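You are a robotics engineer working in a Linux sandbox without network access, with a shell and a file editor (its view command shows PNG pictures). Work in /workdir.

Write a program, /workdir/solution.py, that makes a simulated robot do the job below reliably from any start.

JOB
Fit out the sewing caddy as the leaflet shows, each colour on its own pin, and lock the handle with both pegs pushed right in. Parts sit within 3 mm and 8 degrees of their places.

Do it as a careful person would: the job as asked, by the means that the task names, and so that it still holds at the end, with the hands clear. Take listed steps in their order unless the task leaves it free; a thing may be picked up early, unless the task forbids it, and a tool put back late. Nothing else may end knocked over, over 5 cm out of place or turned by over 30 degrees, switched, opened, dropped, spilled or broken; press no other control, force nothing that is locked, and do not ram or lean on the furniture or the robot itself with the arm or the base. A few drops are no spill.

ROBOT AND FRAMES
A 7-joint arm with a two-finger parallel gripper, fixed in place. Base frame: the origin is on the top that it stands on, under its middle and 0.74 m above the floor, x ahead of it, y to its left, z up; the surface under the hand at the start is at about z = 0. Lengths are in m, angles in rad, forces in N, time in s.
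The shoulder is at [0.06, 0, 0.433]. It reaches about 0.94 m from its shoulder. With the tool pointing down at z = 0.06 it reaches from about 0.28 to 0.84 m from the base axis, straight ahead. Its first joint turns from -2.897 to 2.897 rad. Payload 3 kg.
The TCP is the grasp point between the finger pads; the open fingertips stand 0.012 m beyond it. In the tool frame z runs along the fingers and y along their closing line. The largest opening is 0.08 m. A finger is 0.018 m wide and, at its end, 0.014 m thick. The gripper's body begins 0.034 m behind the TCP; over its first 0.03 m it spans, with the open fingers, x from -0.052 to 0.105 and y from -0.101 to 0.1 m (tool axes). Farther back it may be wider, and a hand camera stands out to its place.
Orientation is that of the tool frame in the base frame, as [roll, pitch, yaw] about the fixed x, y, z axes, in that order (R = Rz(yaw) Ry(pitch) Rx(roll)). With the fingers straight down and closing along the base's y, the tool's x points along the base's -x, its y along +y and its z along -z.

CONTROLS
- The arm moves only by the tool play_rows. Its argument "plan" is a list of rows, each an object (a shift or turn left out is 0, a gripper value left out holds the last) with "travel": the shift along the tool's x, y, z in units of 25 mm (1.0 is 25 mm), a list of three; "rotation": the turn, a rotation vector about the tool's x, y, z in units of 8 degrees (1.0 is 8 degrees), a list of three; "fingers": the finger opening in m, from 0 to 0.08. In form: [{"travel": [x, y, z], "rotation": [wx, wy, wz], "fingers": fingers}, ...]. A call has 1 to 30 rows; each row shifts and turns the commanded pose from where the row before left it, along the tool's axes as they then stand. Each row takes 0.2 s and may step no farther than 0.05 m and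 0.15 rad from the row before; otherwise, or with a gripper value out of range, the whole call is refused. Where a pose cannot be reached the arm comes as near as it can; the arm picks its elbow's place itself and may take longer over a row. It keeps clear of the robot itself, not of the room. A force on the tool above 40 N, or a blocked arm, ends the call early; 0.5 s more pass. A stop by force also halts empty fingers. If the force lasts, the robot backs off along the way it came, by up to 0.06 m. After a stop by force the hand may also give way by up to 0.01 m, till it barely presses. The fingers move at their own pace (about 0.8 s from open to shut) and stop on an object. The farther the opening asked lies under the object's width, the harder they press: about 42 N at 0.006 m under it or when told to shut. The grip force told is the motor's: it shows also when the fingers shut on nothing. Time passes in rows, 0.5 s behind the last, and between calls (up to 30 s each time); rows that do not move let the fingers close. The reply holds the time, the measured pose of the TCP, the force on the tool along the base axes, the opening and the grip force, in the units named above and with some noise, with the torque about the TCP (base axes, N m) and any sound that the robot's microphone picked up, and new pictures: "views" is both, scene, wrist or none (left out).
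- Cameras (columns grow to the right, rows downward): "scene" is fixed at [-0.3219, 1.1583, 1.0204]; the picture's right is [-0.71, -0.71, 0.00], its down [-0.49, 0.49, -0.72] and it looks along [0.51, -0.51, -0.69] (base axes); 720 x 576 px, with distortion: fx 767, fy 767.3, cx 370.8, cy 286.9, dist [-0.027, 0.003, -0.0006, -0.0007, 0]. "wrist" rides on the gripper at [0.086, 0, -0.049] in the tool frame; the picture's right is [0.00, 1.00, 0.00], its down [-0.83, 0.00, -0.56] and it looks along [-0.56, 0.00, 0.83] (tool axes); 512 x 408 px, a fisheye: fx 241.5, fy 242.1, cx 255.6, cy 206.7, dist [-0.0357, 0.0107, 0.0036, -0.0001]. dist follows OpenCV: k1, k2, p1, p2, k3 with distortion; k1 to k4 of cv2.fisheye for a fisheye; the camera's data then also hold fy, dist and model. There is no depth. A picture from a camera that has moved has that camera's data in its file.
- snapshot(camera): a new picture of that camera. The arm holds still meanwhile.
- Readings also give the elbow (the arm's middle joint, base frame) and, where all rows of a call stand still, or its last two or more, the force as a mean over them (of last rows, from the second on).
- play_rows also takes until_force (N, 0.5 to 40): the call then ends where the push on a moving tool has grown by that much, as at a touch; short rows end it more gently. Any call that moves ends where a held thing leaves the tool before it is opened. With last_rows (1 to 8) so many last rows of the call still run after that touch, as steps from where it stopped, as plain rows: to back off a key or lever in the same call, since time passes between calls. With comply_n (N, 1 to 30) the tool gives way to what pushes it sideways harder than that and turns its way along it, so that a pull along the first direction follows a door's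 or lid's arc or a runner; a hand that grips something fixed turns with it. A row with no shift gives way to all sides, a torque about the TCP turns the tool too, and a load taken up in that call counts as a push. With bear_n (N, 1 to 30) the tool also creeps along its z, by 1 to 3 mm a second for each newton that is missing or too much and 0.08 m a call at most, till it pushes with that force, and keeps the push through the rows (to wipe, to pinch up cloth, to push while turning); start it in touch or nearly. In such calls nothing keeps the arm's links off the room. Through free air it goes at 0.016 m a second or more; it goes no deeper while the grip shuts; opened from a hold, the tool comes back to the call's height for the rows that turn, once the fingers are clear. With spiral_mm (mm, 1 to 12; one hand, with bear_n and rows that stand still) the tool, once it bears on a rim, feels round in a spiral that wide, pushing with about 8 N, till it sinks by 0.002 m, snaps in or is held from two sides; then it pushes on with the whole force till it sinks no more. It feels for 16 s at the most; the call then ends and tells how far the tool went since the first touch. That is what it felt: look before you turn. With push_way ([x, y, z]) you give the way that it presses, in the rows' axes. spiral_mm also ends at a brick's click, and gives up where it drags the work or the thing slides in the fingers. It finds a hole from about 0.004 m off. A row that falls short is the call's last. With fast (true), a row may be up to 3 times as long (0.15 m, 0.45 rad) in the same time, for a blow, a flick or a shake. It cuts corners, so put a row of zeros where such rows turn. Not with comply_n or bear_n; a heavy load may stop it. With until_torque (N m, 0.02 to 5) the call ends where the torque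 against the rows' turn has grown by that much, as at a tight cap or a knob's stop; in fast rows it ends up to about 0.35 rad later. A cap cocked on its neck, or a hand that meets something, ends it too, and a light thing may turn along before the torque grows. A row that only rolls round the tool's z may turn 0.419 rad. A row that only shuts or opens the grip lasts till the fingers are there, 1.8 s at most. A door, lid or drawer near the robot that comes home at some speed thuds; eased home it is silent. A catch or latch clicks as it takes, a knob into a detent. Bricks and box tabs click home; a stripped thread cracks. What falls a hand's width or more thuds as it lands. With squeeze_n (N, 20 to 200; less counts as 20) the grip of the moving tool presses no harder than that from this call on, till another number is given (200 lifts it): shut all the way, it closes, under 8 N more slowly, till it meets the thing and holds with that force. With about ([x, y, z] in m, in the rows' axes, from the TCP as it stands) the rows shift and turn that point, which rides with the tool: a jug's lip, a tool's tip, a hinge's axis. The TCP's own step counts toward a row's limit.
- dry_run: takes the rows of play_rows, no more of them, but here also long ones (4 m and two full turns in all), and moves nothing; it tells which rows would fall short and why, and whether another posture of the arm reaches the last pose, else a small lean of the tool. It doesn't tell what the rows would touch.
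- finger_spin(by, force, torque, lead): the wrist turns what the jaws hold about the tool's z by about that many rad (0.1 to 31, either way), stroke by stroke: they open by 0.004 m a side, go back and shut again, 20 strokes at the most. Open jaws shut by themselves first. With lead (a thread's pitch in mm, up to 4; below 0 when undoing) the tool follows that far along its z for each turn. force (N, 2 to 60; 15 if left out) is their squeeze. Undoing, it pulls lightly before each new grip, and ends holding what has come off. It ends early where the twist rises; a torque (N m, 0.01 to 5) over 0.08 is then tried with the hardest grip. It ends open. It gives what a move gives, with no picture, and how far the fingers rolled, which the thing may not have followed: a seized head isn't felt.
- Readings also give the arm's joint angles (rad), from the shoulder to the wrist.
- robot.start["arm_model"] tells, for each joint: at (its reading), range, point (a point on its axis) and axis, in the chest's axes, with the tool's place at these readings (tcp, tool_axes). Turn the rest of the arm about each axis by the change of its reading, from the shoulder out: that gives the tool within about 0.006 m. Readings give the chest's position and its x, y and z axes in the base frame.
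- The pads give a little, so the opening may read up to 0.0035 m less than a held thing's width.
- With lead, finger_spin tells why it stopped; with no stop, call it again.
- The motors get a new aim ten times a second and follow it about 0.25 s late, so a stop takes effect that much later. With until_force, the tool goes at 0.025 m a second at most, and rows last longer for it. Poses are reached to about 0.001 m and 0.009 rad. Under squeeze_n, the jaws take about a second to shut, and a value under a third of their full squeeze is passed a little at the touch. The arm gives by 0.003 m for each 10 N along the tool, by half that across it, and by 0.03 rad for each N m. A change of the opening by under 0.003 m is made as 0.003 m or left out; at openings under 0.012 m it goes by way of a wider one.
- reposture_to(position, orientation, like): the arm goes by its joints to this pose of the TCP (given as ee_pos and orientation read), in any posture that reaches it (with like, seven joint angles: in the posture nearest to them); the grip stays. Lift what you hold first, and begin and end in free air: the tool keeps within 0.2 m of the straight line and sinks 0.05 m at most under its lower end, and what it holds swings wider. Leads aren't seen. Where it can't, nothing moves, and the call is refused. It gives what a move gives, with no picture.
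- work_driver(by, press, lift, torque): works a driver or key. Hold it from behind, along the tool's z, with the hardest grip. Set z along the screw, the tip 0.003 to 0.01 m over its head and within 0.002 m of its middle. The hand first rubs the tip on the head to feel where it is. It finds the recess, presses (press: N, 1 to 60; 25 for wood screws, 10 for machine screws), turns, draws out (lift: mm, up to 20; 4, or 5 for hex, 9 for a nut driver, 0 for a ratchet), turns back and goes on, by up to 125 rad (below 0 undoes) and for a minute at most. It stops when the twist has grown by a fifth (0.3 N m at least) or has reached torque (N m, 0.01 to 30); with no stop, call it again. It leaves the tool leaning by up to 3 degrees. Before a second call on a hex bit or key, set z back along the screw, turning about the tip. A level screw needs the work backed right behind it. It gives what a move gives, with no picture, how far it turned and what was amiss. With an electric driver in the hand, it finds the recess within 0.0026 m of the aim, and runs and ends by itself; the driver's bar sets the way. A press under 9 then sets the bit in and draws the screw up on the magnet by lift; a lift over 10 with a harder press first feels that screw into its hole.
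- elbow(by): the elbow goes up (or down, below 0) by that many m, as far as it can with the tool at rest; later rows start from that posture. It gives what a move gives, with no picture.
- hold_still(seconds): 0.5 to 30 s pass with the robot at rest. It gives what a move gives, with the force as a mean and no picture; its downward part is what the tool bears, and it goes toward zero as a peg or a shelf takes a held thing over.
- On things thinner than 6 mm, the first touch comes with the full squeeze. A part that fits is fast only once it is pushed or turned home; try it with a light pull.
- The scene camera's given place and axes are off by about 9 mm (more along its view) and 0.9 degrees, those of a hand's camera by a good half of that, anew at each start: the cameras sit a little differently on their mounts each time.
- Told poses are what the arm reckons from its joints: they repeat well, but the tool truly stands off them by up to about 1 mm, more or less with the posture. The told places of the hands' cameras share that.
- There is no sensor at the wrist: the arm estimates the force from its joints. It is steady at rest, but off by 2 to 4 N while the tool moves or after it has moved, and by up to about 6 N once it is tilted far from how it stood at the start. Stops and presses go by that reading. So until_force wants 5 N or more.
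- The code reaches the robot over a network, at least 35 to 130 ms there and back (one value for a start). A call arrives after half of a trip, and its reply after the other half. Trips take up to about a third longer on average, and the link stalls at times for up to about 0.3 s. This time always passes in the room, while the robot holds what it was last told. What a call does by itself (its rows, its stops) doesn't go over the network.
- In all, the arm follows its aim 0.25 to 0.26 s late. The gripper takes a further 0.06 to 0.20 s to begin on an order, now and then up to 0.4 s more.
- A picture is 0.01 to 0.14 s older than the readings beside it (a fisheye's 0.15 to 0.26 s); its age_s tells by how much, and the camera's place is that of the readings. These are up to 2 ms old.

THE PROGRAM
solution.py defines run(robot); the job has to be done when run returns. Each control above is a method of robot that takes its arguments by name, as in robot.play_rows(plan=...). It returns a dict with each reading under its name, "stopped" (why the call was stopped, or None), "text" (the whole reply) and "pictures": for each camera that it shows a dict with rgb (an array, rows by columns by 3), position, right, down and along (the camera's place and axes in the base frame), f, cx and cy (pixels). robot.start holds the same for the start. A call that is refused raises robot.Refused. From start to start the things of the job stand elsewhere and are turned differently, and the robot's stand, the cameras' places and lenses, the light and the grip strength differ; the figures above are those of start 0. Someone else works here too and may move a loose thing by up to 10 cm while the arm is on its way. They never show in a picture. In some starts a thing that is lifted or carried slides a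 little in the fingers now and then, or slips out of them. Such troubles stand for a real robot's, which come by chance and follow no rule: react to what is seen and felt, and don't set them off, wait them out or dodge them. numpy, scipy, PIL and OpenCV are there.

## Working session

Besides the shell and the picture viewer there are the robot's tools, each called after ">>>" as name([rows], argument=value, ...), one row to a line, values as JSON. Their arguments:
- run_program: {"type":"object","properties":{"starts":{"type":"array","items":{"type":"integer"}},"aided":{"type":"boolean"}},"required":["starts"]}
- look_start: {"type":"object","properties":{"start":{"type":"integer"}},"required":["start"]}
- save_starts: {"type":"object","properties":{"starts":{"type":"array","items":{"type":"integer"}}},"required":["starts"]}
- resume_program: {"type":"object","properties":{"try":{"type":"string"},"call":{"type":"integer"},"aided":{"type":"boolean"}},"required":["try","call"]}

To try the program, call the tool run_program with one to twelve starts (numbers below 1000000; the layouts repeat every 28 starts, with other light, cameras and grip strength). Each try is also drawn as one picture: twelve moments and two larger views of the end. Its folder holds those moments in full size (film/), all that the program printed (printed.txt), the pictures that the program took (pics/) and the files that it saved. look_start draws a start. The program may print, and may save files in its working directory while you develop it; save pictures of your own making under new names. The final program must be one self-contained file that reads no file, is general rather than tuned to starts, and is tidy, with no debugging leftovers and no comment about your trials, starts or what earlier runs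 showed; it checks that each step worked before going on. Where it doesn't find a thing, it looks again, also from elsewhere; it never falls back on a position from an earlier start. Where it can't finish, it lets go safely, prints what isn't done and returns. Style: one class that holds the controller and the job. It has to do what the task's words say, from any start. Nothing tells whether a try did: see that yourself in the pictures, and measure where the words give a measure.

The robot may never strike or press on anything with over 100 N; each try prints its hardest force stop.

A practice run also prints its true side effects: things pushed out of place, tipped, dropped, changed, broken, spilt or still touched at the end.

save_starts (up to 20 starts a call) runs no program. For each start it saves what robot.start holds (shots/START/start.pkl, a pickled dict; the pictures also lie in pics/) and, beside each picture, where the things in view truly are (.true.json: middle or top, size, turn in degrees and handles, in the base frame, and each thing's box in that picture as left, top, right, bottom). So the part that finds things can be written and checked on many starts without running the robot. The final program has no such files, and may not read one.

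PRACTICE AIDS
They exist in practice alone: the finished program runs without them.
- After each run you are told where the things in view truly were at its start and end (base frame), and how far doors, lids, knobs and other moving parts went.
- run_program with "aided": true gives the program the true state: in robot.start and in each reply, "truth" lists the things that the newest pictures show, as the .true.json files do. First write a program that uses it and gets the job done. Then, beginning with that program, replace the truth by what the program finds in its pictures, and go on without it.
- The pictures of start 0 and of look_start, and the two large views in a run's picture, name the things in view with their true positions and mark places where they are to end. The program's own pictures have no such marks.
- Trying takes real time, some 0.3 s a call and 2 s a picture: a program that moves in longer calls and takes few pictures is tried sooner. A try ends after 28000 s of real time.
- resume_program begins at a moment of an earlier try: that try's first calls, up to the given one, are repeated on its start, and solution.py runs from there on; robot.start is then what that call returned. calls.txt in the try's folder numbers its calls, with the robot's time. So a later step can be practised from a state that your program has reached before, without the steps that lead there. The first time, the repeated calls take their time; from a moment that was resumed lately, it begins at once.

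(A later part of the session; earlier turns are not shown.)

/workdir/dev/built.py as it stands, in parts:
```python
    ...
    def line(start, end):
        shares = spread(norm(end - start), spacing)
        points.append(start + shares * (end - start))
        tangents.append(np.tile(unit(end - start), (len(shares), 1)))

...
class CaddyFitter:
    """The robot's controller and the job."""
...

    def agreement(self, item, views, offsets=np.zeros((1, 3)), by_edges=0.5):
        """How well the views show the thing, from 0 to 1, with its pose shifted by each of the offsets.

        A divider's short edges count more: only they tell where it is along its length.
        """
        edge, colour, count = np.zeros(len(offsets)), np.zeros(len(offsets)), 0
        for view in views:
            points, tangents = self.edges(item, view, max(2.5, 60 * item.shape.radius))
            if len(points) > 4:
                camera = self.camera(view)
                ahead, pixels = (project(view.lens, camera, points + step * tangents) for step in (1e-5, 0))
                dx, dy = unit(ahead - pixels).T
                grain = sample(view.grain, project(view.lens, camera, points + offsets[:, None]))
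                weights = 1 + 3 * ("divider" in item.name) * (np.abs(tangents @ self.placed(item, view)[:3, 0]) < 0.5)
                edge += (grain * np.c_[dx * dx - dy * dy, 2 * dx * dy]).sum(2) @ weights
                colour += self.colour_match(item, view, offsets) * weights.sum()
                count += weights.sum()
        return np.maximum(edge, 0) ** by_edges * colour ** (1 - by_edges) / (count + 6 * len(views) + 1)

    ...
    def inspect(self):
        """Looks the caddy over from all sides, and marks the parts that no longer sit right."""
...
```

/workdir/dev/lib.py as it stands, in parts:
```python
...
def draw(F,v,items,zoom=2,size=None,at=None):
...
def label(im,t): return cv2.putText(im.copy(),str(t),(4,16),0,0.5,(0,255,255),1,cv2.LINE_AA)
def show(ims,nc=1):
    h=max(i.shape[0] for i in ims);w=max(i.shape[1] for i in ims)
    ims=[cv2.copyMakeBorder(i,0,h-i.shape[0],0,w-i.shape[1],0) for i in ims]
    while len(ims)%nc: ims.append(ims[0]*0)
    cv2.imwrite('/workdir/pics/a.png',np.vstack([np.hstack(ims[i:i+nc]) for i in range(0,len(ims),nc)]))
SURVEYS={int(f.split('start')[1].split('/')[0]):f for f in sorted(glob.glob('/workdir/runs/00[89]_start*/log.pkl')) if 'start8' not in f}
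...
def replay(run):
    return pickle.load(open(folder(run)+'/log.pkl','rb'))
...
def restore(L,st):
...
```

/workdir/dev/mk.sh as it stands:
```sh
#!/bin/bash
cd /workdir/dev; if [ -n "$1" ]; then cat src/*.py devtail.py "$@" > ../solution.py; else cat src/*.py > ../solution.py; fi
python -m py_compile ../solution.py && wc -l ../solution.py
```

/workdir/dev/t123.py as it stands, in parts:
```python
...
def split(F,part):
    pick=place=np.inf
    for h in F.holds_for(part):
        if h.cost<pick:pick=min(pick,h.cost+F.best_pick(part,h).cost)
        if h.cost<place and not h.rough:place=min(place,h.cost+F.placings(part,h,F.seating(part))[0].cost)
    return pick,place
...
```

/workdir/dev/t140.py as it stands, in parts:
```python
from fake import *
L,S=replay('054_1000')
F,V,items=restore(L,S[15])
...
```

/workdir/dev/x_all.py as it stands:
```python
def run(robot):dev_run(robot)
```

View /workdir/runs/055_start1000/film.png

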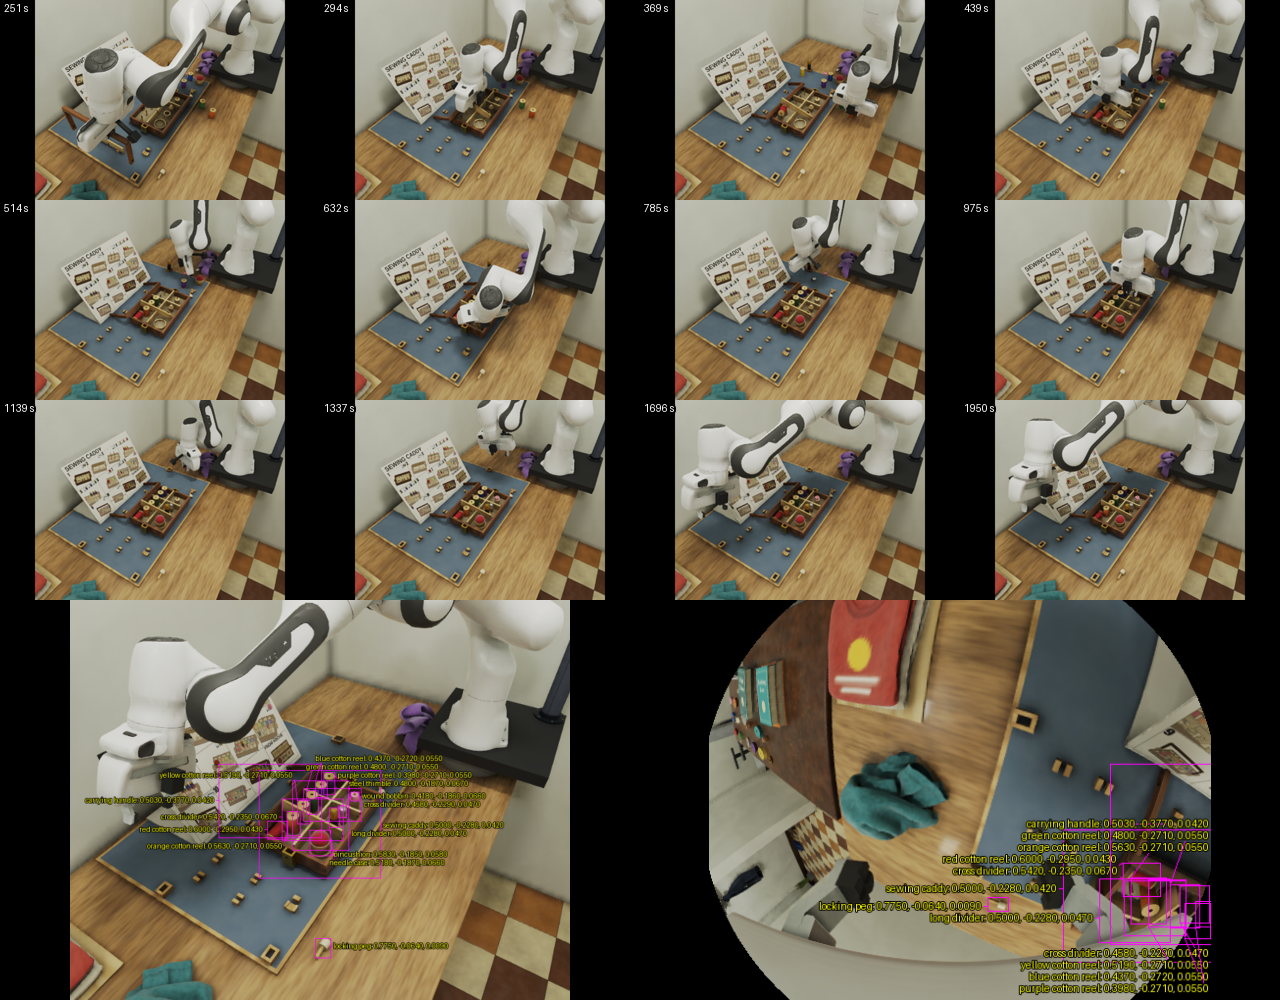

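```bash
cd /workdir/dev; ./mk.sh; awk 'length>120{print FILENAME": "FNR}' src/*.py; grep -nE "open\(|pickle|truth" ../solution.py | head; cp -r src /tmp/src_ctx14a
```

```text
1800 ../solution.py
```

>>> run_program(starts=[1008,1009])

```text
start 1008: the program ran to its end; ended at 1428 s after 573 calls; force stops 0; side effects: none; picture: runs/056_start1008/film.png
truly, at the start (base frame, m): sewing caddy middle [0.278, 0.5, 0.042], turned -90.0 degrees; long divider middle [0.433, 0.5, 0.027], turned -90.0 degrees; cross divider middle [0.373, 0.775, 0.027], turned 0.0 degrees; cross divider middle [0.373, 0.715, 0.027], turned 0.0 degrees; red cotton reel middle [0.363, 0.225, 0.035], turned -90.0 degrees; orange cotton reel middle [0.325, 0.317, 0.035], turned 68.0 degrees; yellow cotton reel middle [0.427, 0.252, 0.035], turned 149.0 degrees; green cotton reel middle [0.174, 0.278, 0.035], turned 88.0 degrees; blue cotton reel middle [0.303, 0.227, 0.035], turned 52.0 degrees; purple cotton reel middle [0.414, 0.344, 0.035], turned -16.0 degrees; wound bobbin middle [0.293, 0.16, 0.015], turned -90.0 degrees; pincushion middle [0.213, 0.185, 0.038], turned -90.0 degrees; needle case middle [0.428, 0.16, 0.046], turned -90.0 degrees; steel thimble middle [0.358, 0.16, 0.021], turned -90.0 degrees; carrying handle middle [0.328, 0.838, 0.072], turned 0.0 degrees; locking peg middle [0.233, 0.721, 0.022], turned 34.0 degrees
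truly, at the end (base frame, m): sewing caddy middle [0.278, 0.5, 0.042], turned -90.0 degrees; long divider middle [0.278, 0.5, 0.047], turned -90.0 degrees; cross divider middle [0.279, 0.542, 0.047], turned -180.0 degrees; cross divider middle [0.278, 0.458, 0.047], turned 180.0 degrees; red cotton reel middle [0.321, 0.602, 0.055], turned 59.0 degrees; orange cotton reel middle [0.321, 0.564, 0.055], turned -56.0 degrees; yellow cotton reel middle [0.322, 0.519, 0.055], turned 147.0 degrees; green cotton reel middle [0.321, 0.481, 0.055], turned -79.0 degrees; blue cotton reel middle [0.321, 0.437, 0.055], turned 97.0 degrees; purple cotton reel middle [0.321, 0.398, 0.055], turned -136.0 degrees; wound bobbin middle [0.236, 0.418, 0.066], turned 150.0 degrees; pincushion middle [0.236, 0.584, 0.058], turned 1.0 degrees; needle case middle [0.236, 0.518, 0.066], turned 106.0 degrees; steel thimble middle [0.236, 0.48, 0.067], turned 135.0 degrees; carrying handle middle [0.278, 0.499, 0.088], turned -90.0 degrees; locking peg middle [0.278, 0.647, 0.045], turned 90.0 degrees
The caddy is fitted out and its handle locked.

start 1009: the program ran to its end; ended at 1306 s after 524 calls; force stops 0; side effects: none; picture: runs/056_start1009/film.png
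truly, at the start (base frame, m): sewing caddy middle [0.543, -0.232, 0.042], turned 1.0 degrees; long divider middle [0.5, -0.383, 0.027], turned 180.0 degrees; cross divider middle [0.775, -0.323, 0.027], turned -90.0 degrees; cross divider middle [0.715, -0.323, 0.027], turned -90.0 degrees; red cotton reel middle [0.238, -0.288, 0.035], turned -116.0 degrees; orange cotton reel middle [0.304, -0.247, 0.035], turned 30.0 degrees; yellow cotton reel middle [0.225, -0.388, 0.035], turned 180.0 degrees; green cotton reel middle [0.337, -0.13, 0.035], turned -171.0 degrees; blue cotton reel middle [0.225, -0.238, 0.035], turned 180.0 degrees; purple cotton reel middle [0.29, -0.388, 0.035], turned 180.0 degrees; wound bobbin middle [0.241, -0.344, 0.015], turned -84.0 degrees; pincushion middle [0.185, -0.163, 0.038], turned 180.0 degrees; needle case middle [0.176, -0.346, 0.046], turned -92.0 degrees; steel thimble middle [0.181, -0.235, 0.021], turned -174.0 degrees; carrying handle middle [0.838, -0.278, 0.072], turned -90.0 degrees; locking peg middle [0.735, -0.207, 0.018], turned 21.0 degrees
truly, at the end (base frame, m): sewing caddy middle [0.542, -0.232, 0.042], turned 1.0 degrees; long divider middle [0.543, -0.232, 0.047], turned -179.0 degrees; cross divider middle [0.5, -0.233, 0.047], turned -89.0 degrees; cross divider middle [0.584, -0.231, 0.047], turned 91.0 degrees; red cotton reel middle [0.44, -0.191, 0.055], turned -10.0 degrees; orange cotton reel middle [0.478, -0.191, 0.055], turned -134.0 degrees; yellow cotton reel middle [0.522, -0.19, 0.055], turned -104.0 degrees; green cotton reel middle [0.561, -0.189, 0.055], turned -141.0 degrees; blue cotton reel middle [0.605, -0.188, 0.055], turned 60.0 degrees; purple cotton reel middle [0.644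, -0.187, 0.055], turned -147.0 degrees; pincushion middle [0.461, -0.276, 0.058], turned -89.0 degrees; needle case middle [0.524, -0.275, 0.066], turned 58.0 degrees; carrying handle middle [0.543, -0.232, 0.088], turned -179.0 degrees; locking peg middle [0.69, -0.23, 0.045], turned 1.0 degrees; locking peg middle [0.395, -0.235, 0.045], turned -179.0 degrees; caddy board middle [0.5, -0.368, 0.012], turned 180.0 degrees
The caddy is fitted out and its handle locked.
```

```bash
cd /workdir/dev; ls ../runs/056_start1009/ ../runs/056_start1009/film; ls ../runs/056_start1009/pics | grep png | tail -6; cat > endview.py <<'E'
"""the last wrist pictures of plain runs, for checking the end by eye: python endview.py 056_1008 ..."""
import sys,glob,cv2,numpy as np
rows=[]
for r in sys.argv[1:]:
    a,b=r.split('_');P=sorted(glob.glob(f'/workdir/runs/{a}_start{b}/pics/*wrist.png'))[-4:]
    rows.append(np.hstack([cv2.putText((255*(cv2.resize(cv2.imread(p),(384,306))/255.)**.7).astype(np.uint8),b,(4,16),0,.6,(0,255,255),2) for p in P]))
cv2.imwrite('/workdir/pics/a.png',np.vstack(rows))
E
python endview.py 056_1008 056_1009
```

```text
../runs/056_start1009/:
calls.txt
film
film.png
pics
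printed.txt
solution.py

../runs/056_start1009/film:
00_0s.png
01_38s.png
02_101s.png
03_145s.png
04_219s.png
05_306s.png
06_436s.png
07_606s.png
08_839s.png
09_980s.png
10_1147s.png
11_1306s.png
561_wrist.png
566_wrist.png
570_wrist.png
573_wrist.png
576_wrist.png
579_wrist.png
```

View /workdir/pics/a.png

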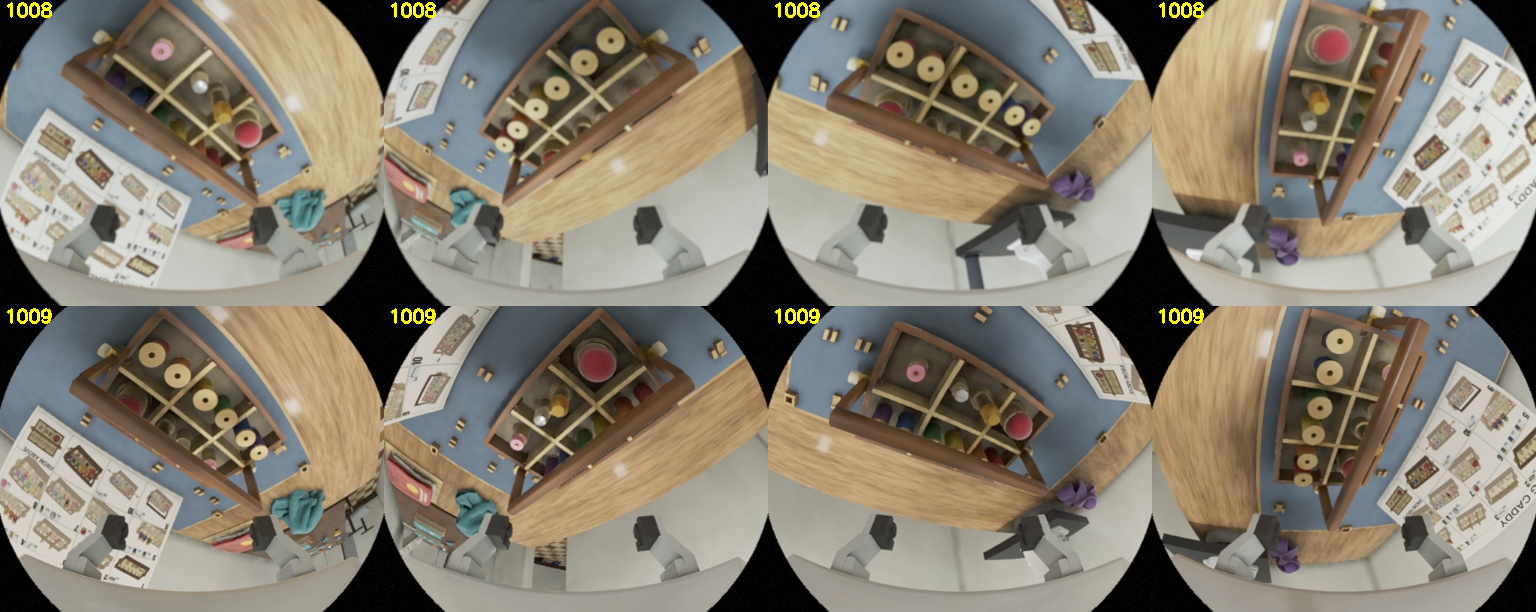

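```bash
cd /workdir/dev; cat src/12_colour.py; cat > t142.py <<'E'
from lib import *
ims=[]
for run,ks in (('055_1000',(5,11,15,31)),('054_1000',(5,21))):
    L,S=replay(run)
    for k in ks:
        F,V,items=restore(L,S[k]);H=F.parts[13]
        print(run,k,len(V),['%.2f'%F.agreement(H,V,by_edges=e)[0] for e in (0,.5,1)],['%.2f'%F.agreement(H,[v])[0] for v in V])
        if k in (5,15):ims+=[label(draw(F,v,[H],1),f'{run} {k}') for v in V[:3]]
show(ims,3)
E
OMP_NUM_THREADS=1 python t142.py
```

```text
# ---------------------------------------------------------------- colours

# Logarithms of red to green, blue to green and brightness, less the mat's: the middle, then the spread.
COLOURS = dict(
    mat=(0, -0.02, -0.2, 0.12, 0.12, 0.9), paper=(0.45, -0.48, 0.8, 0.3, 0.22, 0.7),
    table=(0.84, -1.08, 0.1, 0.18, 0.2, 1), wood=(0.7, -1.06, 0.1, 0.2, 0.28, 1.3),
    felt=(0.48, -0.79, 0.4, 0.11, 0.15, 0.9), walnut=(0.9, -0.86, -0.7, 0.24, 0.28, 1.3),
    brass=(0.87, -1.8, -0.4, 0.35, 0.55, 1.3), black=(0.4, -0.42, -2, 0.4, 0.45, 0.8),
    red=(2.15, -0.3, -1.3, 0.5, 0.3, 0.9), orange=(1.6, -1.7, -0.3, 0.3, 0.42, 1.2),
    yellow=(0.75, -2.3, -0.5, 0.18, 0.42, 1.2), green=(-0.5, -1.4, -1.1, 0.28, 0.3, 1.1),
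    blue=(-0.22, 0.85, -1, 0.28, 0.35, 1.1), purple=(1.07, 0.8, -1.3, 0.25, 0.32, 1.1),
    velvet=(2.3, -0.15, -0.25, 0.7, 0.2, 0.55), pink=(1.05, -0.07, 0.5, 0.4, 0.14, 0.8),
    steel=(0.3, -0.38, -0.6, 0.15, 0.18, 1.2), shine=(0.3, -0.38, 0.4, 0.12, 0.15, 0.9),
    hollow=(0.5, -0.7, -1, 0.4, 0.6, 1.3), cream=(0.42, -0.66, 1.05, 0.16, 0.25, 0.7))


def tones_of(light):
    """Colour ratios and brightness, with the camera's softening of bright lights undone."""
    red, green, blue = np.moveaxis(np.log((light + 0.004) / (1.15 - light)), -1, 0)
    return np.dstack([red - green, blue - green, np.log(light.mean(2) + 0.004)])


def mat_tone(tones):
    """The mat's tone in a picture: the commonest among the bluest of the muted colours with no tinge of green."""
    tones = tones[(norm(tones[..., :2], axis=2) < 0.8) & (tones[..., :2].sum(2) > -0.45) & (tones[..., 2] > -2.8)]
    blueness = tones[:, 1] - tones[:, 0]
    tone = np.median(tones[blueness >= np.percentile(blueness, 92)], 0)
    for _ in range(3):
        tone = np.median(tones[norm((tones - tone)[:, :2], axis=1) < 0.12], 0)
    return tone


def likeness(tones, colours):
    return np.exp(-0.5 * (((tones - colours[..., :3]) / colours[..., 3:]) ** 2).sum(-1))


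def ridges(plan):
    """What stands out as narrow in a ground plan."""
    return plan - cv2.GaussianBlur(plan, (0, 0), 2.5)


def grain_of(light):
    """How clearly an edge runs through each pixel, as the cosine and sine of twice its direction."""
    dx, dy = (cv2.Sobel(np.log(light + 0.02), -1, *order, scale=1 / 8) for order in ((1, 0), (0, 1)))
    xx, yy, xy = (dx * dx).sum(2), (dy * dy).sum(2), (dx * dy).sum(2)
    return cv2.GaussianBlur(np.dstack([yy - xx, -2 * xy]) / (xx + yy + 0.01)[..., None], (0, 0), 1.2)


055_1000 5 2 ['0.53', '0.39', '0.28'] ['0.39', '0.38']
055_1000 11 3 ['0.54', '0.36', '0.24'] ['0.35', '0.32', '0.39']
055_1000 15 2 ['0.52', '0.39', '0.29'] ['0.38', '0.41']
055_1000 31 2 ['0.54', '0.41', '0.31'] ['0.40', '0.41']
054_1000 5 4 ['0.57', '0.50', '0.44'] ['0.47', '0.50', '0.53', '0.49']
054_1000 21 3 ['0.55', '0.50', '0.45'] ['0.47', '0.52', '0.49']
```

View /workdir/pics/a.png

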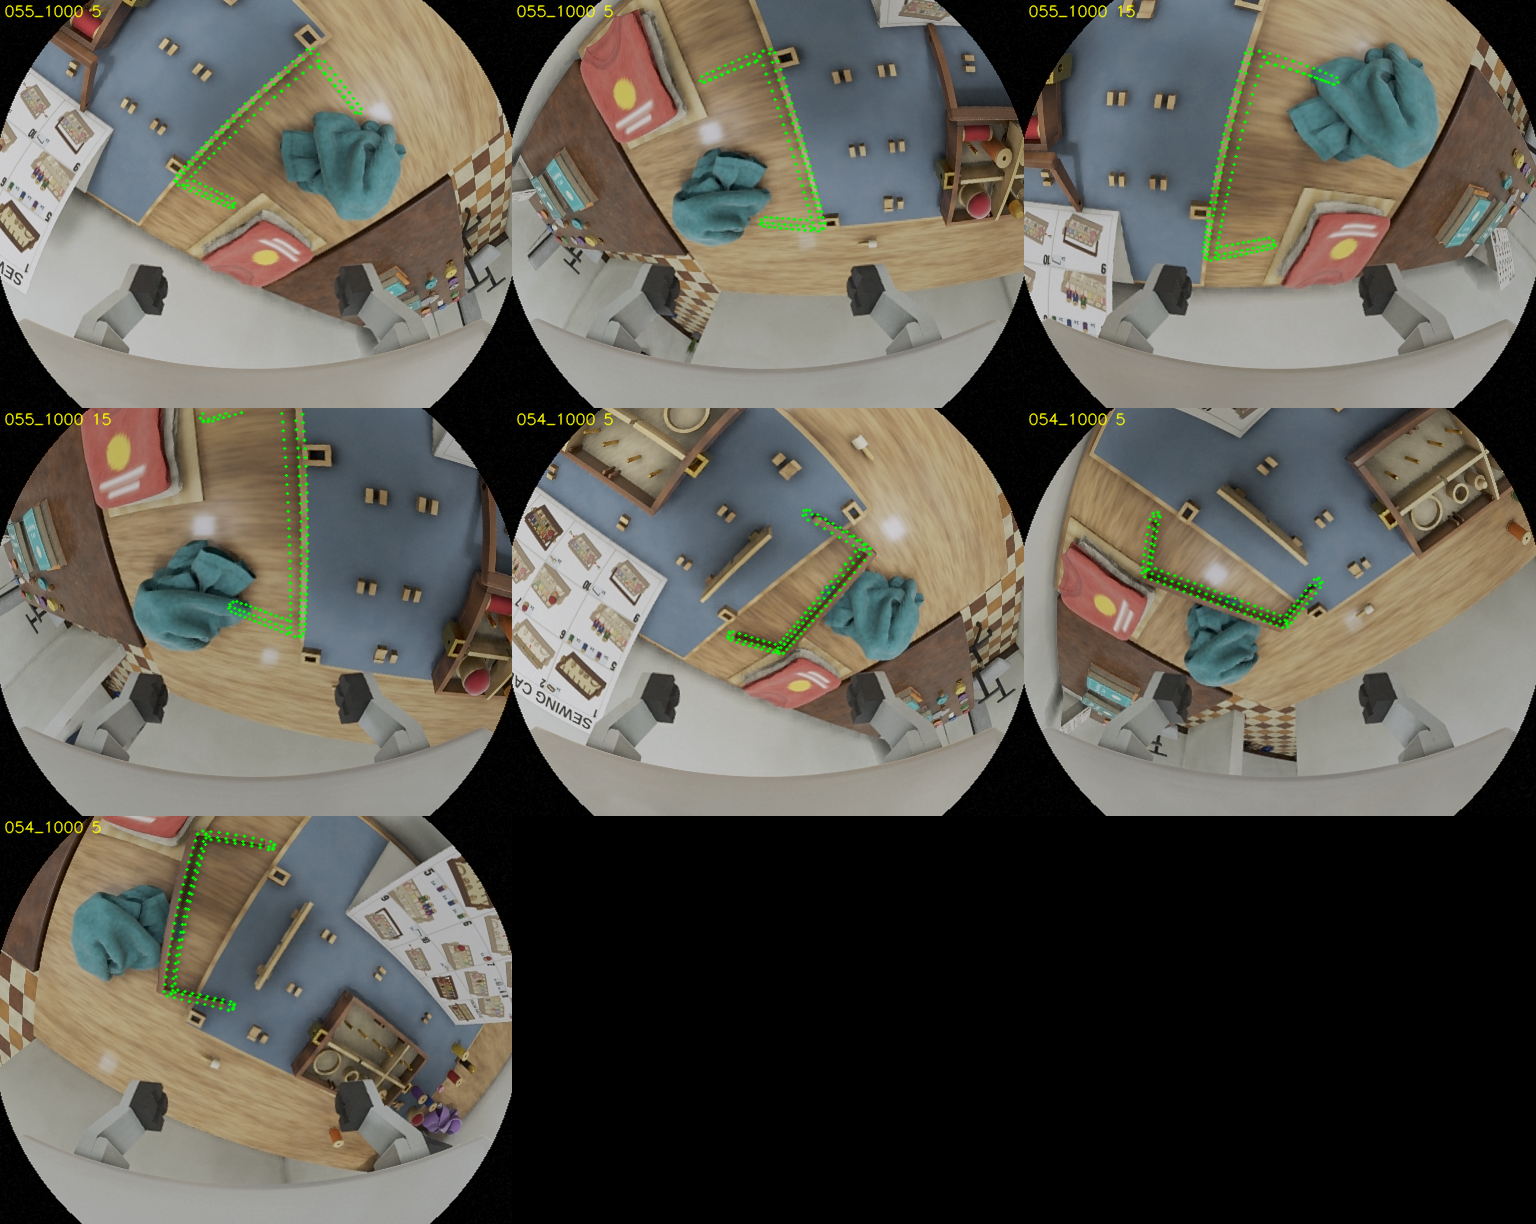

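```bash
cd /workdir/dev; ls ../runs/*/log.pkl | sed 's/.*runs.//;s/.log.pkl//' | tr '\n' ' ' | tail -c 900; cat > t143.py <<'E'
from lib import *
import inspect,textwrap
src=textwrap.dedent(inspect.getsource(CaddyFitter.agreement)).replace('("divider" in item.name)','W').replace('def agreement','def agr')
exec(src)
def both(F,H,V,e=.5):
    global W
    out=[]
    for W in (0,.5,1):out.append(agr(F,H,V,by_edges=e)[0])
    return np.array(out)
runs=['055_1000','054_1000']+[os.path.basename(os.path.dirname(f)).replace('start','') for f in sorted(glob.glob('/workdir/runs/050_*/log.pkl'))][:5]
for run in runs:
    L,S=replay(run);n=0;line=[]
    for k,st in enumerate(S):
        if 19 in st['items'] and st['tag'] in('find','track','seat') and st['views'] and st['things'][19]['pose'] is not None and n<9:
            F,V,items=restore(L,st);H=F.parts[13];n+=1
            line.append('%s%s %s'%(st['tag'][0],'h'*H.held,(both(F,H,V,.8 if H.held else .5)*100).round().astype(int)))
    print(run,' '.join(line),flush=True)
E
OMP_NUM_THREADS=1 timeout 550 python t143.py
```

```text
rt2 023_start2 024_start59 024_start64 024_start65 024_start69 024_start74 024_start75 024_start76 025_start2 026_start2 027_start21 027_start24 027_start26 027_start27 028_start208 029_start228 029_start235 030_start241 030_start242 030_start243 030_start244 030_start252 030_start253 030_start254 030_start255 031_start282 032_start242 033_start243 034_start253 035_start252 037_start280 038_start287 039_start289 040_start230 041_start298 041_start299 041_start300 041_start301 041_start302 041_start303 041_start304 041_start305 047_start301 047_start304 047_start307 047_start331 047_start342 047_start358 047_start371 047_start376 048_start315 048_start328 048_start343 048_start345 048_start348 048_start350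 048_start376 048_start398 049_start343 050_start336 050_start344 050_start347 050_start354 050_start355 050_start361 050_start362 050_start366 053_start1004 054_start1000 055_start1000 055_1000 f [39 36 35] t [29 29 29] f [36 34 33] f [39 35 33] f [41 38 36] f [39 36 34] f [39 36 34] f [41 37 36] f [39 36 34]
054_1000 f [50 52 53] f [50 52 53] f [50 52 53] f [50 52 53] f [50 52 53] f [50 52 53] f [50 52 53] f [50 52 53] f [50 53 53]
050_336 f [50 52 53] t [55 54 54] th [49 48 47] f [59 59 60] t [54 53 52] th [46 43 42] th [42 37 35] s [53 52 51] s [56 58 58]
050_344 f [54 56 57] t [44 42 41] th [51 51 51] f [57 58 59] t [51 50 49] th [37 31 29] th [35 28 25] s [55 53 52] s [56 58 59]
050_347 f [48 50 51] t [53 53 53] th [48 49 50] f [59 60 60] t [52 51 50] th [41 39 38] th [43 40 38] s [55 53 52] s [57 58 58]
050_354 f [49 50 51] t [51 51 50] th [49 48 48] f [57 59 60] t [55 53 52] th [50 45 43] th [51 45 43] s [52 51 51]
050_355 f [49 50 51] t [51 52 52] th [49 52 53] f [56 57 57] t [50 47 46] th [41 37 36] th [48 45 44] s [53 52 51] s [54 56 56]
```

```bash
cd /workdir/dev; cp ../solution.py /tmp/plain_056.py; ./mk.sh x_all.py
```

```text
1908 ../solution.py
```

>>> run_program(starts=[1000,1004,1005,1006,405,406,407,408], aided=true)

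```text
start 1000: the program ran to its end; ended at 1637 s after 641 calls; force stops 0; side effects: none; picture: runs/057_start1000/film.png
truly, at the start (base frame, m): sewing caddy middle [0.5, -0.228, 0.042], turned 180.0 degrees; long divider middle [0.5, -0.383, 0.027], turned 180.0 degrees; cross divider middle [0.775, -0.323, 0.027], turned -90.0 degrees; cross divider middle [0.715, -0.323, 0.027], turned -90.0 degrees; red cotton reel middle [0.157, -0.324, 0.035], turned -24.0 degrees; orange cotton reel middle [0.39, -0.007, 0.026], turned -22.0 degrees; yellow cotton reel middle [0.225, -0.388, 0.035], turned 180.0 degrees; green cotton reel middle [0.355, -0.074, 0.026], turned -161.0 degrees; blue cotton reel middle [0.185, -0.221, 0.035], turned 75.0 degrees; purple cotton reel middle [0.264, -0.225, 0.035], turned 135.0 degrees; wound bobbin middle [0.148, -0.271, 0.015], turned 66.0 degrees; pincushion middle [0.185, -0.163, 0.038], turned 180.0 degrees; needle case middle [0.16, -0.378, 0.046], turned 180.0 degrees; steel thimble middle [0.071, -0.224, 0.01], turned 74.0 degrees; carrying handle middle [0.838, -0.278, 0.072], turned -90.0 degrees; locking peg middle [0.775, -0.064, 0.009], turned 179.0 degrees
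truly, at the end (base frame, m): sewing caddy middle [0.501, -0.228, 0.042], turned -180.0 degrees; long divider middle [0.501, -0.229, 0.047], turned -180.0 degrees; cross divider middle [0.543, -0.229, 0.047], turned 90.0 degrees; cross divider middle [0.459, -0.228, 0.047], turned -90.0 degrees; red cotton reel middle [0.603, -0.271, 0.055], turned -128.0 degrees; orange cotton reel middle [0.565, -0.272, 0.055], turned -21.0 degrees; yellow cotton reel middle [0.52, -0.271, 0.055], turned -180.0 degrees; green cotton reel middle [0.481, -0.271, 0.055], turned 34.0 degrees; blue cotton reel middle [0.437, -0.272, 0.055], turned 135.0 degrees; purple cotton reel middle [0.399, -0.271, 0.055], turned 0.0 degrees; wound bobbin middle [0.418, -0.187, 0.066], turned 156.0 degrees; pincushion middle [0.583, -0.187, 0.058], turned -75.0 degrees; needle case middle [0.519, -0.187, 0.066], turned 120.0 degrees; steel thimble middle [0.48, -0.187, 0.067], turned -31.0 degrees; carrying handle middle [0.5, -0.228, 0.088], turned -180.0 degrees; locking peg middle [0.648, -0.228, 0.045], turned 0.0 degrees
Trying again: the handle slipped out of the fingers.
The caddy is fitted out and its handle locked.

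start 1004: the program ran to its end; ended at 1731 s after 702 calls; force stops 0; side effects: none; picture: runs/057_start1004/film.png
truly, at the start (base frame, m): sewing caddy middle [0.246, 0.438, 0.038], turned -8.0 degrees; long divider middle [0.433, 0.5, 0.027], turned -90.0 degrees; cross divider middle [0.373, 0.775, 0.027], turned 0.0 degrees; cross divider middle [0.373, 0.715, 0.027], turned 0.0 degrees; red cotton reel middle [0.384, 0.235, 0.035], turned 69.0 degrees; orange cotton reel middle [0.302, 0.285, 0.035], turned -174.0 degrees; yellow cotton reel middle [0.441, 0.205, 0.035], turned 51.0 degrees; green cotton reel middle [0.363, 0.29, 0.035], turned -90.0 degrees; blue cotton reel middle [0.26, 0.1, 0.014], turned -3.0 degrees; purple cotton reel middle [0.429, 0.292, 0.035], turned 22.0 degrees; wound bobbin middle [0.289, 0.183, 0.015], turned -9.0 degrees; pincushion middle [0.213, 0.185, 0.038], turned -90.0 degrees; needle case middle [0.428, 0.16, 0.046], turned -90.0 degrees; steel thimble middle [0.374, 0.16, 0.021], turned -41.0 degrees; carrying handle middle [0.328, 0.838, 0.072], turned 0.0 degrees; locking peg middle [0.159, 0.729, 0.013], turned 177.0 degrees
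truly, at the end (base frame, m): sewing caddy middle [0.243, 0.439, 0.038], turned -8.0 degrees; long divider middle [0.242, 0.439, 0.043], turned 172.0 degrees; cross divider middle [0.201, 0.445, 0.041], turned -98.0 degrees; cross divider middle [0.285, 0.433, 0.045], turned -98.0 degrees; red cotton reel middle [0.147, 0.495, 0.047], turned -44.0 degrees; orange cotton reel middle [0.185, 0.491, 0.048], turned -122.0 degrees; yellow cotton reel middle [0.229, 0.484, 0.05], turned -46.0 degrees; green cotton reel middle [0.267, 0.479, 0.052], turned 158.0 degrees; blue cotton reel middle [0.312, 0.473, 0.053], turned -103.0 degrees; purple cotton reel middle [0.349, 0.469, 0.055], turned -1.0 degrees; wound bobbin middle [0.319, 0.387, 0.065], turned -107.0 degrees; pincushion middle [0.155, 0.409, 0.05], turned -8.0 degrees; needle case middle [0.219, 0.401, 0.061], turned -127.0 degrees; steel thimble middle [0.258, 0.395, 0.063], turned 101.0 degrees; carrying handle middle [0.242, 0.439, 0.084], turned -8.0 degrees; locking peg middle [0.097, 0.459, 0.035], turned 172.0 degrees
The caddy is fitted out and its handle locked.

start 1005: the program ran to its end; ended at 974 s after 283 calls; force stops 0; side effects: none; picture: runs/057_start1005/film.png
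truly, at the start (base frame, m): sewing caddy middle [0.523, -0.207, 0.042], turned -84.0 degrees; long divider middle [0.5, -0.383, 0.027], turned 180.0 degrees; cross divider middle [0.775, -0.323, 0.027], turned -90.0 degrees; cross divider middle [0.715, -0.323, 0.027], turned -90.0 degrees; red cotton reel middle [0.241, -0.292, 0.035], turned -156.0 degrees; orange cotton reel middle [0.368, -0.293, 0.035], turned -145.0 degrees; yellow cotton reel middle [0.245, -0.391, 0.035], turned -101.0 degrees; green cotton reel middle [0.388, -0.05, 0.026], turned -88.0 degrees; blue cotton reel middle [0.254, -0.24, 0.035], turned -86.0 degrees; purple cotton reel middle [0.29, -0.388, 0.035], turned 180.0 degrees; wound bobbin middle [0.144, -0.271, 0.015], turned 95.0 degrees; pincushion middle [0.185, -0.163, 0.038], turned 180.0 degrees; needle case middle [0.094, -0.359, 0.011], turned 91.0 degrees; steel thimble middle [0.16, -0.308, 0.021], turned 180.0 degrees; carrying handle middle [0.838, -0.278, 0.072], turned -90.0 degrees; locking peg middle [0.721, -0.164, 0.026], turned 0.0 degrees
truly, at the end (base frame, m): sewing caddy middle [0.561, -0.189, 0.038], turned -84.0 degrees; long divider middle [0.496, -0.38, 0.024], turned -172.0 degrees; cross divider middle [0.775, -0.323, 0.027], turned -90.0 degrees; cross divider middle [0.715, -0.323, 0.027], turned -90.0 degrees; red cotton reel middle [0.241, -0.292, 0.035], turned -156.0 degrees; orange cotton reel middle [0.368, -0.293, 0.035], turned -145.0 degrees; yellow cotton reel middle [0.245, -0.391, 0.035], turned -101.0 degrees; green cotton reel middle [0.388, -0.05, 0.026], turned -88.0 degrees; blue cotton reel middle [0.254, -0.24, 0.035], turned -86.0 degrees; purple cotton reel middle [0.29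, -0.388, 0.035], turned 180.0 degrees; wound bobbin middle [0.144, -0.271, 0.015], turned 95.0 degrees; pincushion middle [0.185, -0.163, 0.038], turned 180.0 degrees; needle case middle [0.094, -0.359, 0.011], turned 91.0 degrees; steel thimble middle [0.16, -0.308, 0.021], turned 180.0 degrees; carrying handle middle [0.838, -0.278, 0.072], turned -90.0 degrees; locking peg middle [0.722, -0.164, 0.026], turned 0.0 degrees
Trying again: the long divider slipped out of the fingers.
Trying again: the long divider did not come between the fingers.
Trying again: the long divider slipped out of the fingers.
Trying again: the long divider slipped out of the fingers.
Trying again: there is no way to grasp the long divider.
Trying again: there is no way to grasp the long divider.
Trying again: there is no way to grasp the long divider.
Trying again: there is no way to grasp the long divider.
Trying again: there is no way to grasp the long divider.
Giving up: no attempt is left.
Not fitted: long divider, cross divider, cross divider, red reel, orange reel, yellow reel, green reel, blue reel, purple reel, pincushion, thimble, needle case, bobbin, handle, peg, peg.

start 1006: the program ran to its end; ended at 1834 s after 704 calls; force stops 0; side effects: none; picture: runs/057_start1006/film.png
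truly, at the start (base frame, m): sewing caddy middle [0.5, -0.228, 0.042], turned 180.0 degrees; long divider middle [0.5, -0.383, 0.027], turned 180.0 degrees; cross divider middle [0.775, -0.323, 0.027], turned -90.0 degrees; cross divider middle [0.715, -0.323, 0.027], turned -90.0 degrees; red cotton reel middle [0.205, -0.302, 0.035], turned 138.0 degrees; orange cotton reel middle [0.35, -0.093, 0.026], turned -6.0 degrees; yellow cotton reel middle [0.225, -0.388, 0.035], turned 180.0 degrees; green cotton reel middle [0.313, -0.239, 0.035], turned -165.0 degrees; blue cotton reel middle [0.226, -0.218, 0.035], turned -11.0 degrees; purple cotton reel middle [0.276, -0.385, 0.035], turned 108.0 degrees; wound bobbin middle [0.16, -0.243, 0.015], turned 180.0 degrees; pincushion middle [0.185, -0.163, 0.038], turned 180.0 degrees; needle case middle [0.093, -0.393, 0.011], turned 88.0 degrees; steel thimble middle [0.121, -0.294, 0.01], turned -87.0 degrees; carrying handle middle [0.838, -0.278, 0.072], turned -90.0 degrees; locking peg middle [0.719, -0.128, 0.018], turned 24.0 degrees
truly, at the end (base frame, m): sewing caddy middle [0.5, -0.228, 0.042], turned 180.0 degrees; long divider middle [0.5, -0.228, 0.047], turned 180.0 degrees; cross divider middle [0.542, -0.229, 0.047], turned 90.0 degrees; cross divider middle [0.458, -0.228, 0.047], turned -90.0 degrees; red cotton reel middle [0.603, -0.271, 0.055], turned 43.0 degrees; orange cotton reel middle [0.565, -0.272, 0.055], turned 9.0 degrees; yellow cotton reel middle [0.52, -0.271, 0.055], turned -14.0 degrees; green cotton reel middle [0.482, -0.271, 0.055], turned 31.0 degrees; blue cotton reel middle [0.437, -0.271, 0.055], turned 49.0 degrees; purple cotton reel middle [0.398, -0.271,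 0.055], turned -177.0 degrees; wound bobbin middle [0.418, -0.187, 0.065], turned -60.0 degrees; pincushion middle [0.583, -0.187, 0.058], turned -90.0 degrees; needle case middle [0.518, -0.187, 0.066], turned 153.0 degrees; steel thimble middle [0.48, -0.187, 0.067], turned -11.0 degrees; carrying handle middle [0.499, -0.228, 0.088], turned -180.0 degrees; locking peg middle [0.647, -0.228, 0.045], turned 0.0 degrees
Trying again: the red reel slipped out of the fingers.
Trying again: the red reel is not where it had been.
The caddy is fitted out and its handle locked.

start 405: the program ran to its end; ended at 1293 s after 549 calls; force stops 0; side effects: none; picture: runs/057_start405/film.png
truly, at the start (base frame, m): sewing caddy middle [0.278, 0.498, 0.042], turned -89.0 degrees; long divider middle [0.433, 0.5, 0.027], turned -89.0 degrees; cross divider middle [0.37, 0.774, 0.027], turned 1.0 degrees; cross divider middle [0.371, 0.714, 0.027], turned 1.0 degrees; red cotton reel middle [0.345, 0.226, 0.035], turned 39.0 degrees; orange cotton reel middle [0.385, 0.312, 0.035], turned -129.0 degrees; yellow cotton reel middle [0.41, 0.223, 0.035], turned 172.0 degrees; green cotton reel middle [0.045, 0.409, 0.026], turned 180.0 degrees; blue cotton reel middle [0.291, 0.223, 0.035], turned -89.0 degrees; purple cotton reel middle [0.44, 0.29, 0.035], turned -89.0 degrees; wound bobbin middle [0.297, 0.159, 0.015], turned -89.0 degrees; pincushion middle [0.217, 0.183, 0.038], turned -89.0 degrees; needle case middle [0.403, 0.172, 0.046], turned -29.0 degrees; steel thimble middle [0.339, 0.173, 0.021], turned -92.0 degrees; carrying handle middle [0.324, 0.837, 0.072], turned 1.0 degrees; locking peg middle [0.211, 0.719, 0.026], turned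 91.0 degrees
truly, at the end (base frame, m): sewing caddy middle [0.277, 0.488, 0.042], turned -89.0 degrees; long divider middle [0.277, 0.488, 0.047], turned -89.0 degrees; cross divider middle [0.277, 0.53, 0.047], turned -179.0 degrees; cross divider middle [0.279, 0.446, 0.047], turned -179.0 degrees; red cotton reel middle [0.318, 0.59, 0.055], turned 160.0 degrees; orange cotton reel middle [0.32, 0.552, 0.055], turned 112.0 degrees; yellow cotton reel middle [0.32, 0.508, 0.055], turned 159.0 degrees; green cotton reel middle [0.321, 0.469, 0.055], turned 59.0 degrees; blue cotton reel middle [0.322, 0.425, 0.055], turned -43.0 degrees; purple cotton reel middle [0.322, 0.387, 0.055], turned -28.0 degrees; wound bobbin middle [0.237, 0.404, 0.065], turned 62.0 degrees; pincushion middle [0.235, 0.57, 0.058], turned 1.0 degrees; needle case middle [0.236, 0.504, 0.066], turned 91.0 degrees; steel thimble middle [0.236, 0.466, 0.067], turned 149.0 degrees; carrying handle middle [0.277, 0.487, 0.088], turned -89.0 degrees; locking peg middle [0.274, 0.635, 0.045], turned 91.0 degrees
The caddy is fitted out and its handle locked.

start 406: the program ran to its end; ended at 1613 s after 654 calls; force stops 0; side effects: none; picture: runs/057_start406/film.png
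truly, at the start (base frame, m): sewing caddy middle [0.497, -0.19, 0.042], turned -148.0 degrees; long divider middle [0.499, -0.377, 0.027], turned 180.0 degrees; cross divider middle [0.774, -0.317, 0.027], turned -90.0 degrees; cross divider middle [0.714, -0.317, 0.027], turned -90.0 degrees; red cotton reel middle [0.252, -0.325, 0.035], turned 44.0 degrees; orange cotton reel middle [0.273, -0.391, 0.035], turned 167.0 degrees; yellow cotton reel middle [0.224, -0.382, 0.035], turned 180.0 degrees; green cotton reel middle [0.282, -0.071, 0.014], turned 180.0 degrees; blue cotton reel middle [0.228, -0.269, 0.035], turned -54.0 degrees; purple cotton reel middle [0.327, -0.381, 0.035], turned -55.0 degrees; wound bobbin middle [0.22, -0.221, 0.015], turned -15.0 degrees; pincushion middle [0.185, -0.157, 0.038], turned 180.0 degrees; needle case middle [0.175, -0.343, 0.046], turned 11.0 degrees; steel thimble middle [0.159, -0.302, 0.021], turned 180.0 degrees; carrying handle middle [0.837, -0.272, 0.072], turned -90.0 degrees; locking peg middle [0.721, -0.157, 0.026], turned 0.0 degrees
truly, at the end (base frame, m): sewing caddy middle [0.509, -0.18, 0.042], turned -147.0 degrees; long divider middle [0.509, -0.18, 0.047], turned -147.0 degrees; cross divider middle [0.544, -0.158, 0.047], turned 123.0 degrees; cross divider middle [0.474, -0.203, 0.047], turned -57.0 degrees; red cotton reel middle [0.618, -0.161, 0.055], turned -117.0 degrees; orange cotton reel middle [0.586, -0.182, 0.055], turned -131.0 degrees; yellow cotton reel middle [0.548, -0.206, 0.055], turned -133.0 degrees; green cotton reel middle [0.516, -0.227, 0.055], turned 89.0 degrees; blue cotton reel middle [0.479, -0.251, 0.055], turned 53.0 degrees; purple cotton reel middle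 [0.447, -0.271, 0.055], turned 53.0 degrees; wound bobbin middle [0.417, -0.191, 0.065], turned 78.0 degrees; pincushion middle [0.556, -0.101, 0.058], turned -59.0 degrees; needle case middle [0.501, -0.136, 0.066], turned -135.0 degrees; steel thimble middle [0.469, -0.157, 0.067], turned 108.0 degrees; carrying handle middle [0.509, -0.18, 0.088], turned 33.0 degrees; locking peg middle [0.633, -0.1, 0.045], turned 33.0 degrees
The caddy is fitted out and its handle locked.

start 407: the program ran to its end; ended at 1320 s after 536 calls; force stops 0; side effects: none; picture: runs/057_start407/film.png
truly, at the start (base frame, m): sewing caddy middle [0.465, -0.192, 0.042], turned -69.0 degrees; long divider middle [0.5, -0.383, 0.027], turned 180.0 degrees; cross divider middle [0.775, -0.323, 0.027], turned -90.0 degrees; cross divider middle [0.715, -0.323, 0.027], turned -90.0 degrees; red cotton reel middle [0.225, -0.313, 0.035], turned 180.0 degrees; orange cotton reel middle [0.29, -0.225, 0.035], turned 3.0 degrees; yellow cotton reel middle [0.225, -0.388, 0.035], turned 180.0 degrees; green cotton reel middle [0.293, -0.341, 0.035], turned -152.0 degrees; blue cotton reel middle [0.234, -0.254, 0.035], turned -54.0 degrees; purple cotton reel middle [0.302, -0.399, 0.035], turned -95.0 degrees; wound bobbin middle [0.132, -0.21, 0.011], turned -14.0 degrees; pincushion middle [0.185, -0.163, 0.038], turned 180.0 degrees; needle case middle [0.124, -0.393, 0.037], turned 80.0 degrees; steel thimble middle [0.16, -0.308, 0.021], turned 180.0 degrees; carrying handle middle [0.838, -0.278, 0.072], turned -90.0 degrees; locking peg middle [0.721, -0.164, 0.026], turned 0.0 degrees
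truly, at the end (base frame, m): sewing caddy middle [0.466, -0.194, 0.042], turned -69.0 degrees; long divider middle [0.466, -0.194, 0.047], turned 111.0 degrees; cross divider middle [0.45, -0.155, 0.047], turned -159.0 degrees; cross divider middle [0.48, -0.233, 0.047], turned 21.0 degrees; red cotton reel middle [0.469, -0.084, 0.055], turned 110.0 degrees; orange cotton reel middle [0.483, -0.119, 0.055], turned -21.0 degrees; yellow cotton reel middle [0.499, -0.161, 0.055], turned 97.0 degrees; green cotton reel middle [0.513, -0.197, 0.055], turned 32.0 degrees; blue cotton reel middle [0.529, -0.238, 0.055], turned 161.0 degrees; purple cotton reel middle [0.543, -0.274, 0.055], turned -104.0 degrees; wound bobbin middle [0.457, -0.287, 0.066], turned -75.0 degrees; pincushion middle [0.397, -0.132, 0.058], turned -159.0 degrees; needle case middle [0.42, -0.192, 0.066], turned -155.0 degrees; steel thimble middle [0.434, -0.229, 0.067], turned -174.0 degrees; carrying handle middle [0.466, -0.194, 0.088], turned 111.0 degrees; locking peg middle [0.519, -0.332, 0.045], turned -69.0 degrees
The caddy is fitted out and its handle locked.

start 408: the program ran to its end; ended at 1492 s after 604 calls; force stops 0; side effects: none; picture: runs/057_start408/film.png
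truly, at the start (base frame, m): sewing caddy middle [0.278, 0.5, 0.042], turned -90.0 degrees; long divider middle [0.433, 0.5, 0.027], turned -90.0 degrees; cross divider middle [0.373, 0.775, 0.027], turned 0.0 degrees; cross divider middle [0.373, 0.715, 0.027], turned 0.0 degrees; red cotton reel middle [0.363, 0.225, 0.035], turned -90.0 degrees; orange cotton reel middle [0.31, 0.313, 0.035], turned 76.0 degrees; yellow cotton reel middle [0.438, 0.225, 0.035], turned -90.0 degrees; green cotton reel middle [0.117, 0.392, 0.014], turned 93.0 degrees; blue cotton reel middle [0.309, 0.242, 0.035], turned 87.0 degrees; purple cotton reel middle [0.43, 0.344, 0.035], turned 109.0 degrees; wound bobbin middle [0.273, 0.163, 0.015], turned -10.0 degrees; pincushion middle [0.213, 0.185, 0.038], turned -90.0 degrees; needle case middle [0.428, 0.16, 0.046], turned -90.0 degrees; steel thimble middle [0.352, 0.182, 0.021], turned 135.0 degrees; carrying handle middle [0.328, 0.838, 0.072], turned 0.0 degrees; locking peg middle [0.146, 0.736, 0.009], turned -87.0 degrees
truly, at the end (base frame, m): sewing caddy middle [0.278, 0.501, 0.042], turned -90.0 degrees; long divider middle [0.278, 0.501, 0.047], turned -90.0 degrees; cross divider middle [0.279, 0.543, 0.047], turned -180.0 degrees; cross divider middle [0.279, 0.459, 0.047], turned -180.0 degrees; red cotton reel middle [0.321, 0.603, 0.055], turned -104.0 degrees; orange cotton reel middle [0.322, 0.564, 0.055], turned 58.0 degrees; yellow cotton reel middle [0.321, 0.52, 0.055], turned -104.0 degrees; green cotton reel middle [0.321, 0.482, 0.055], turned 117.0 degrees; blue cotton reel middle [0.321, 0.437, 0.055], turned -79.0 degrees; purple cotton reel middle [0.321, 0.399, 0.055], turned 154.0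 degrees; wound bobbin middle [0.237, 0.418, 0.067], turned -69.0 degrees; pincushion middle [0.237, 0.584, 0.058], turned 90.0 degrees; needle case middle [0.236, 0.519, 0.066], turned -74.0 degrees; steel thimble middle [0.236, 0.48, 0.067], turned 105.0 degrees; carrying handle middle [0.278, 0.5, 0.088], turned -90.0 degrees; locking peg middle [0.278, 0.648, 0.045], turned 90.0 degrees
The caddy is fitted out and its handle locked.
```

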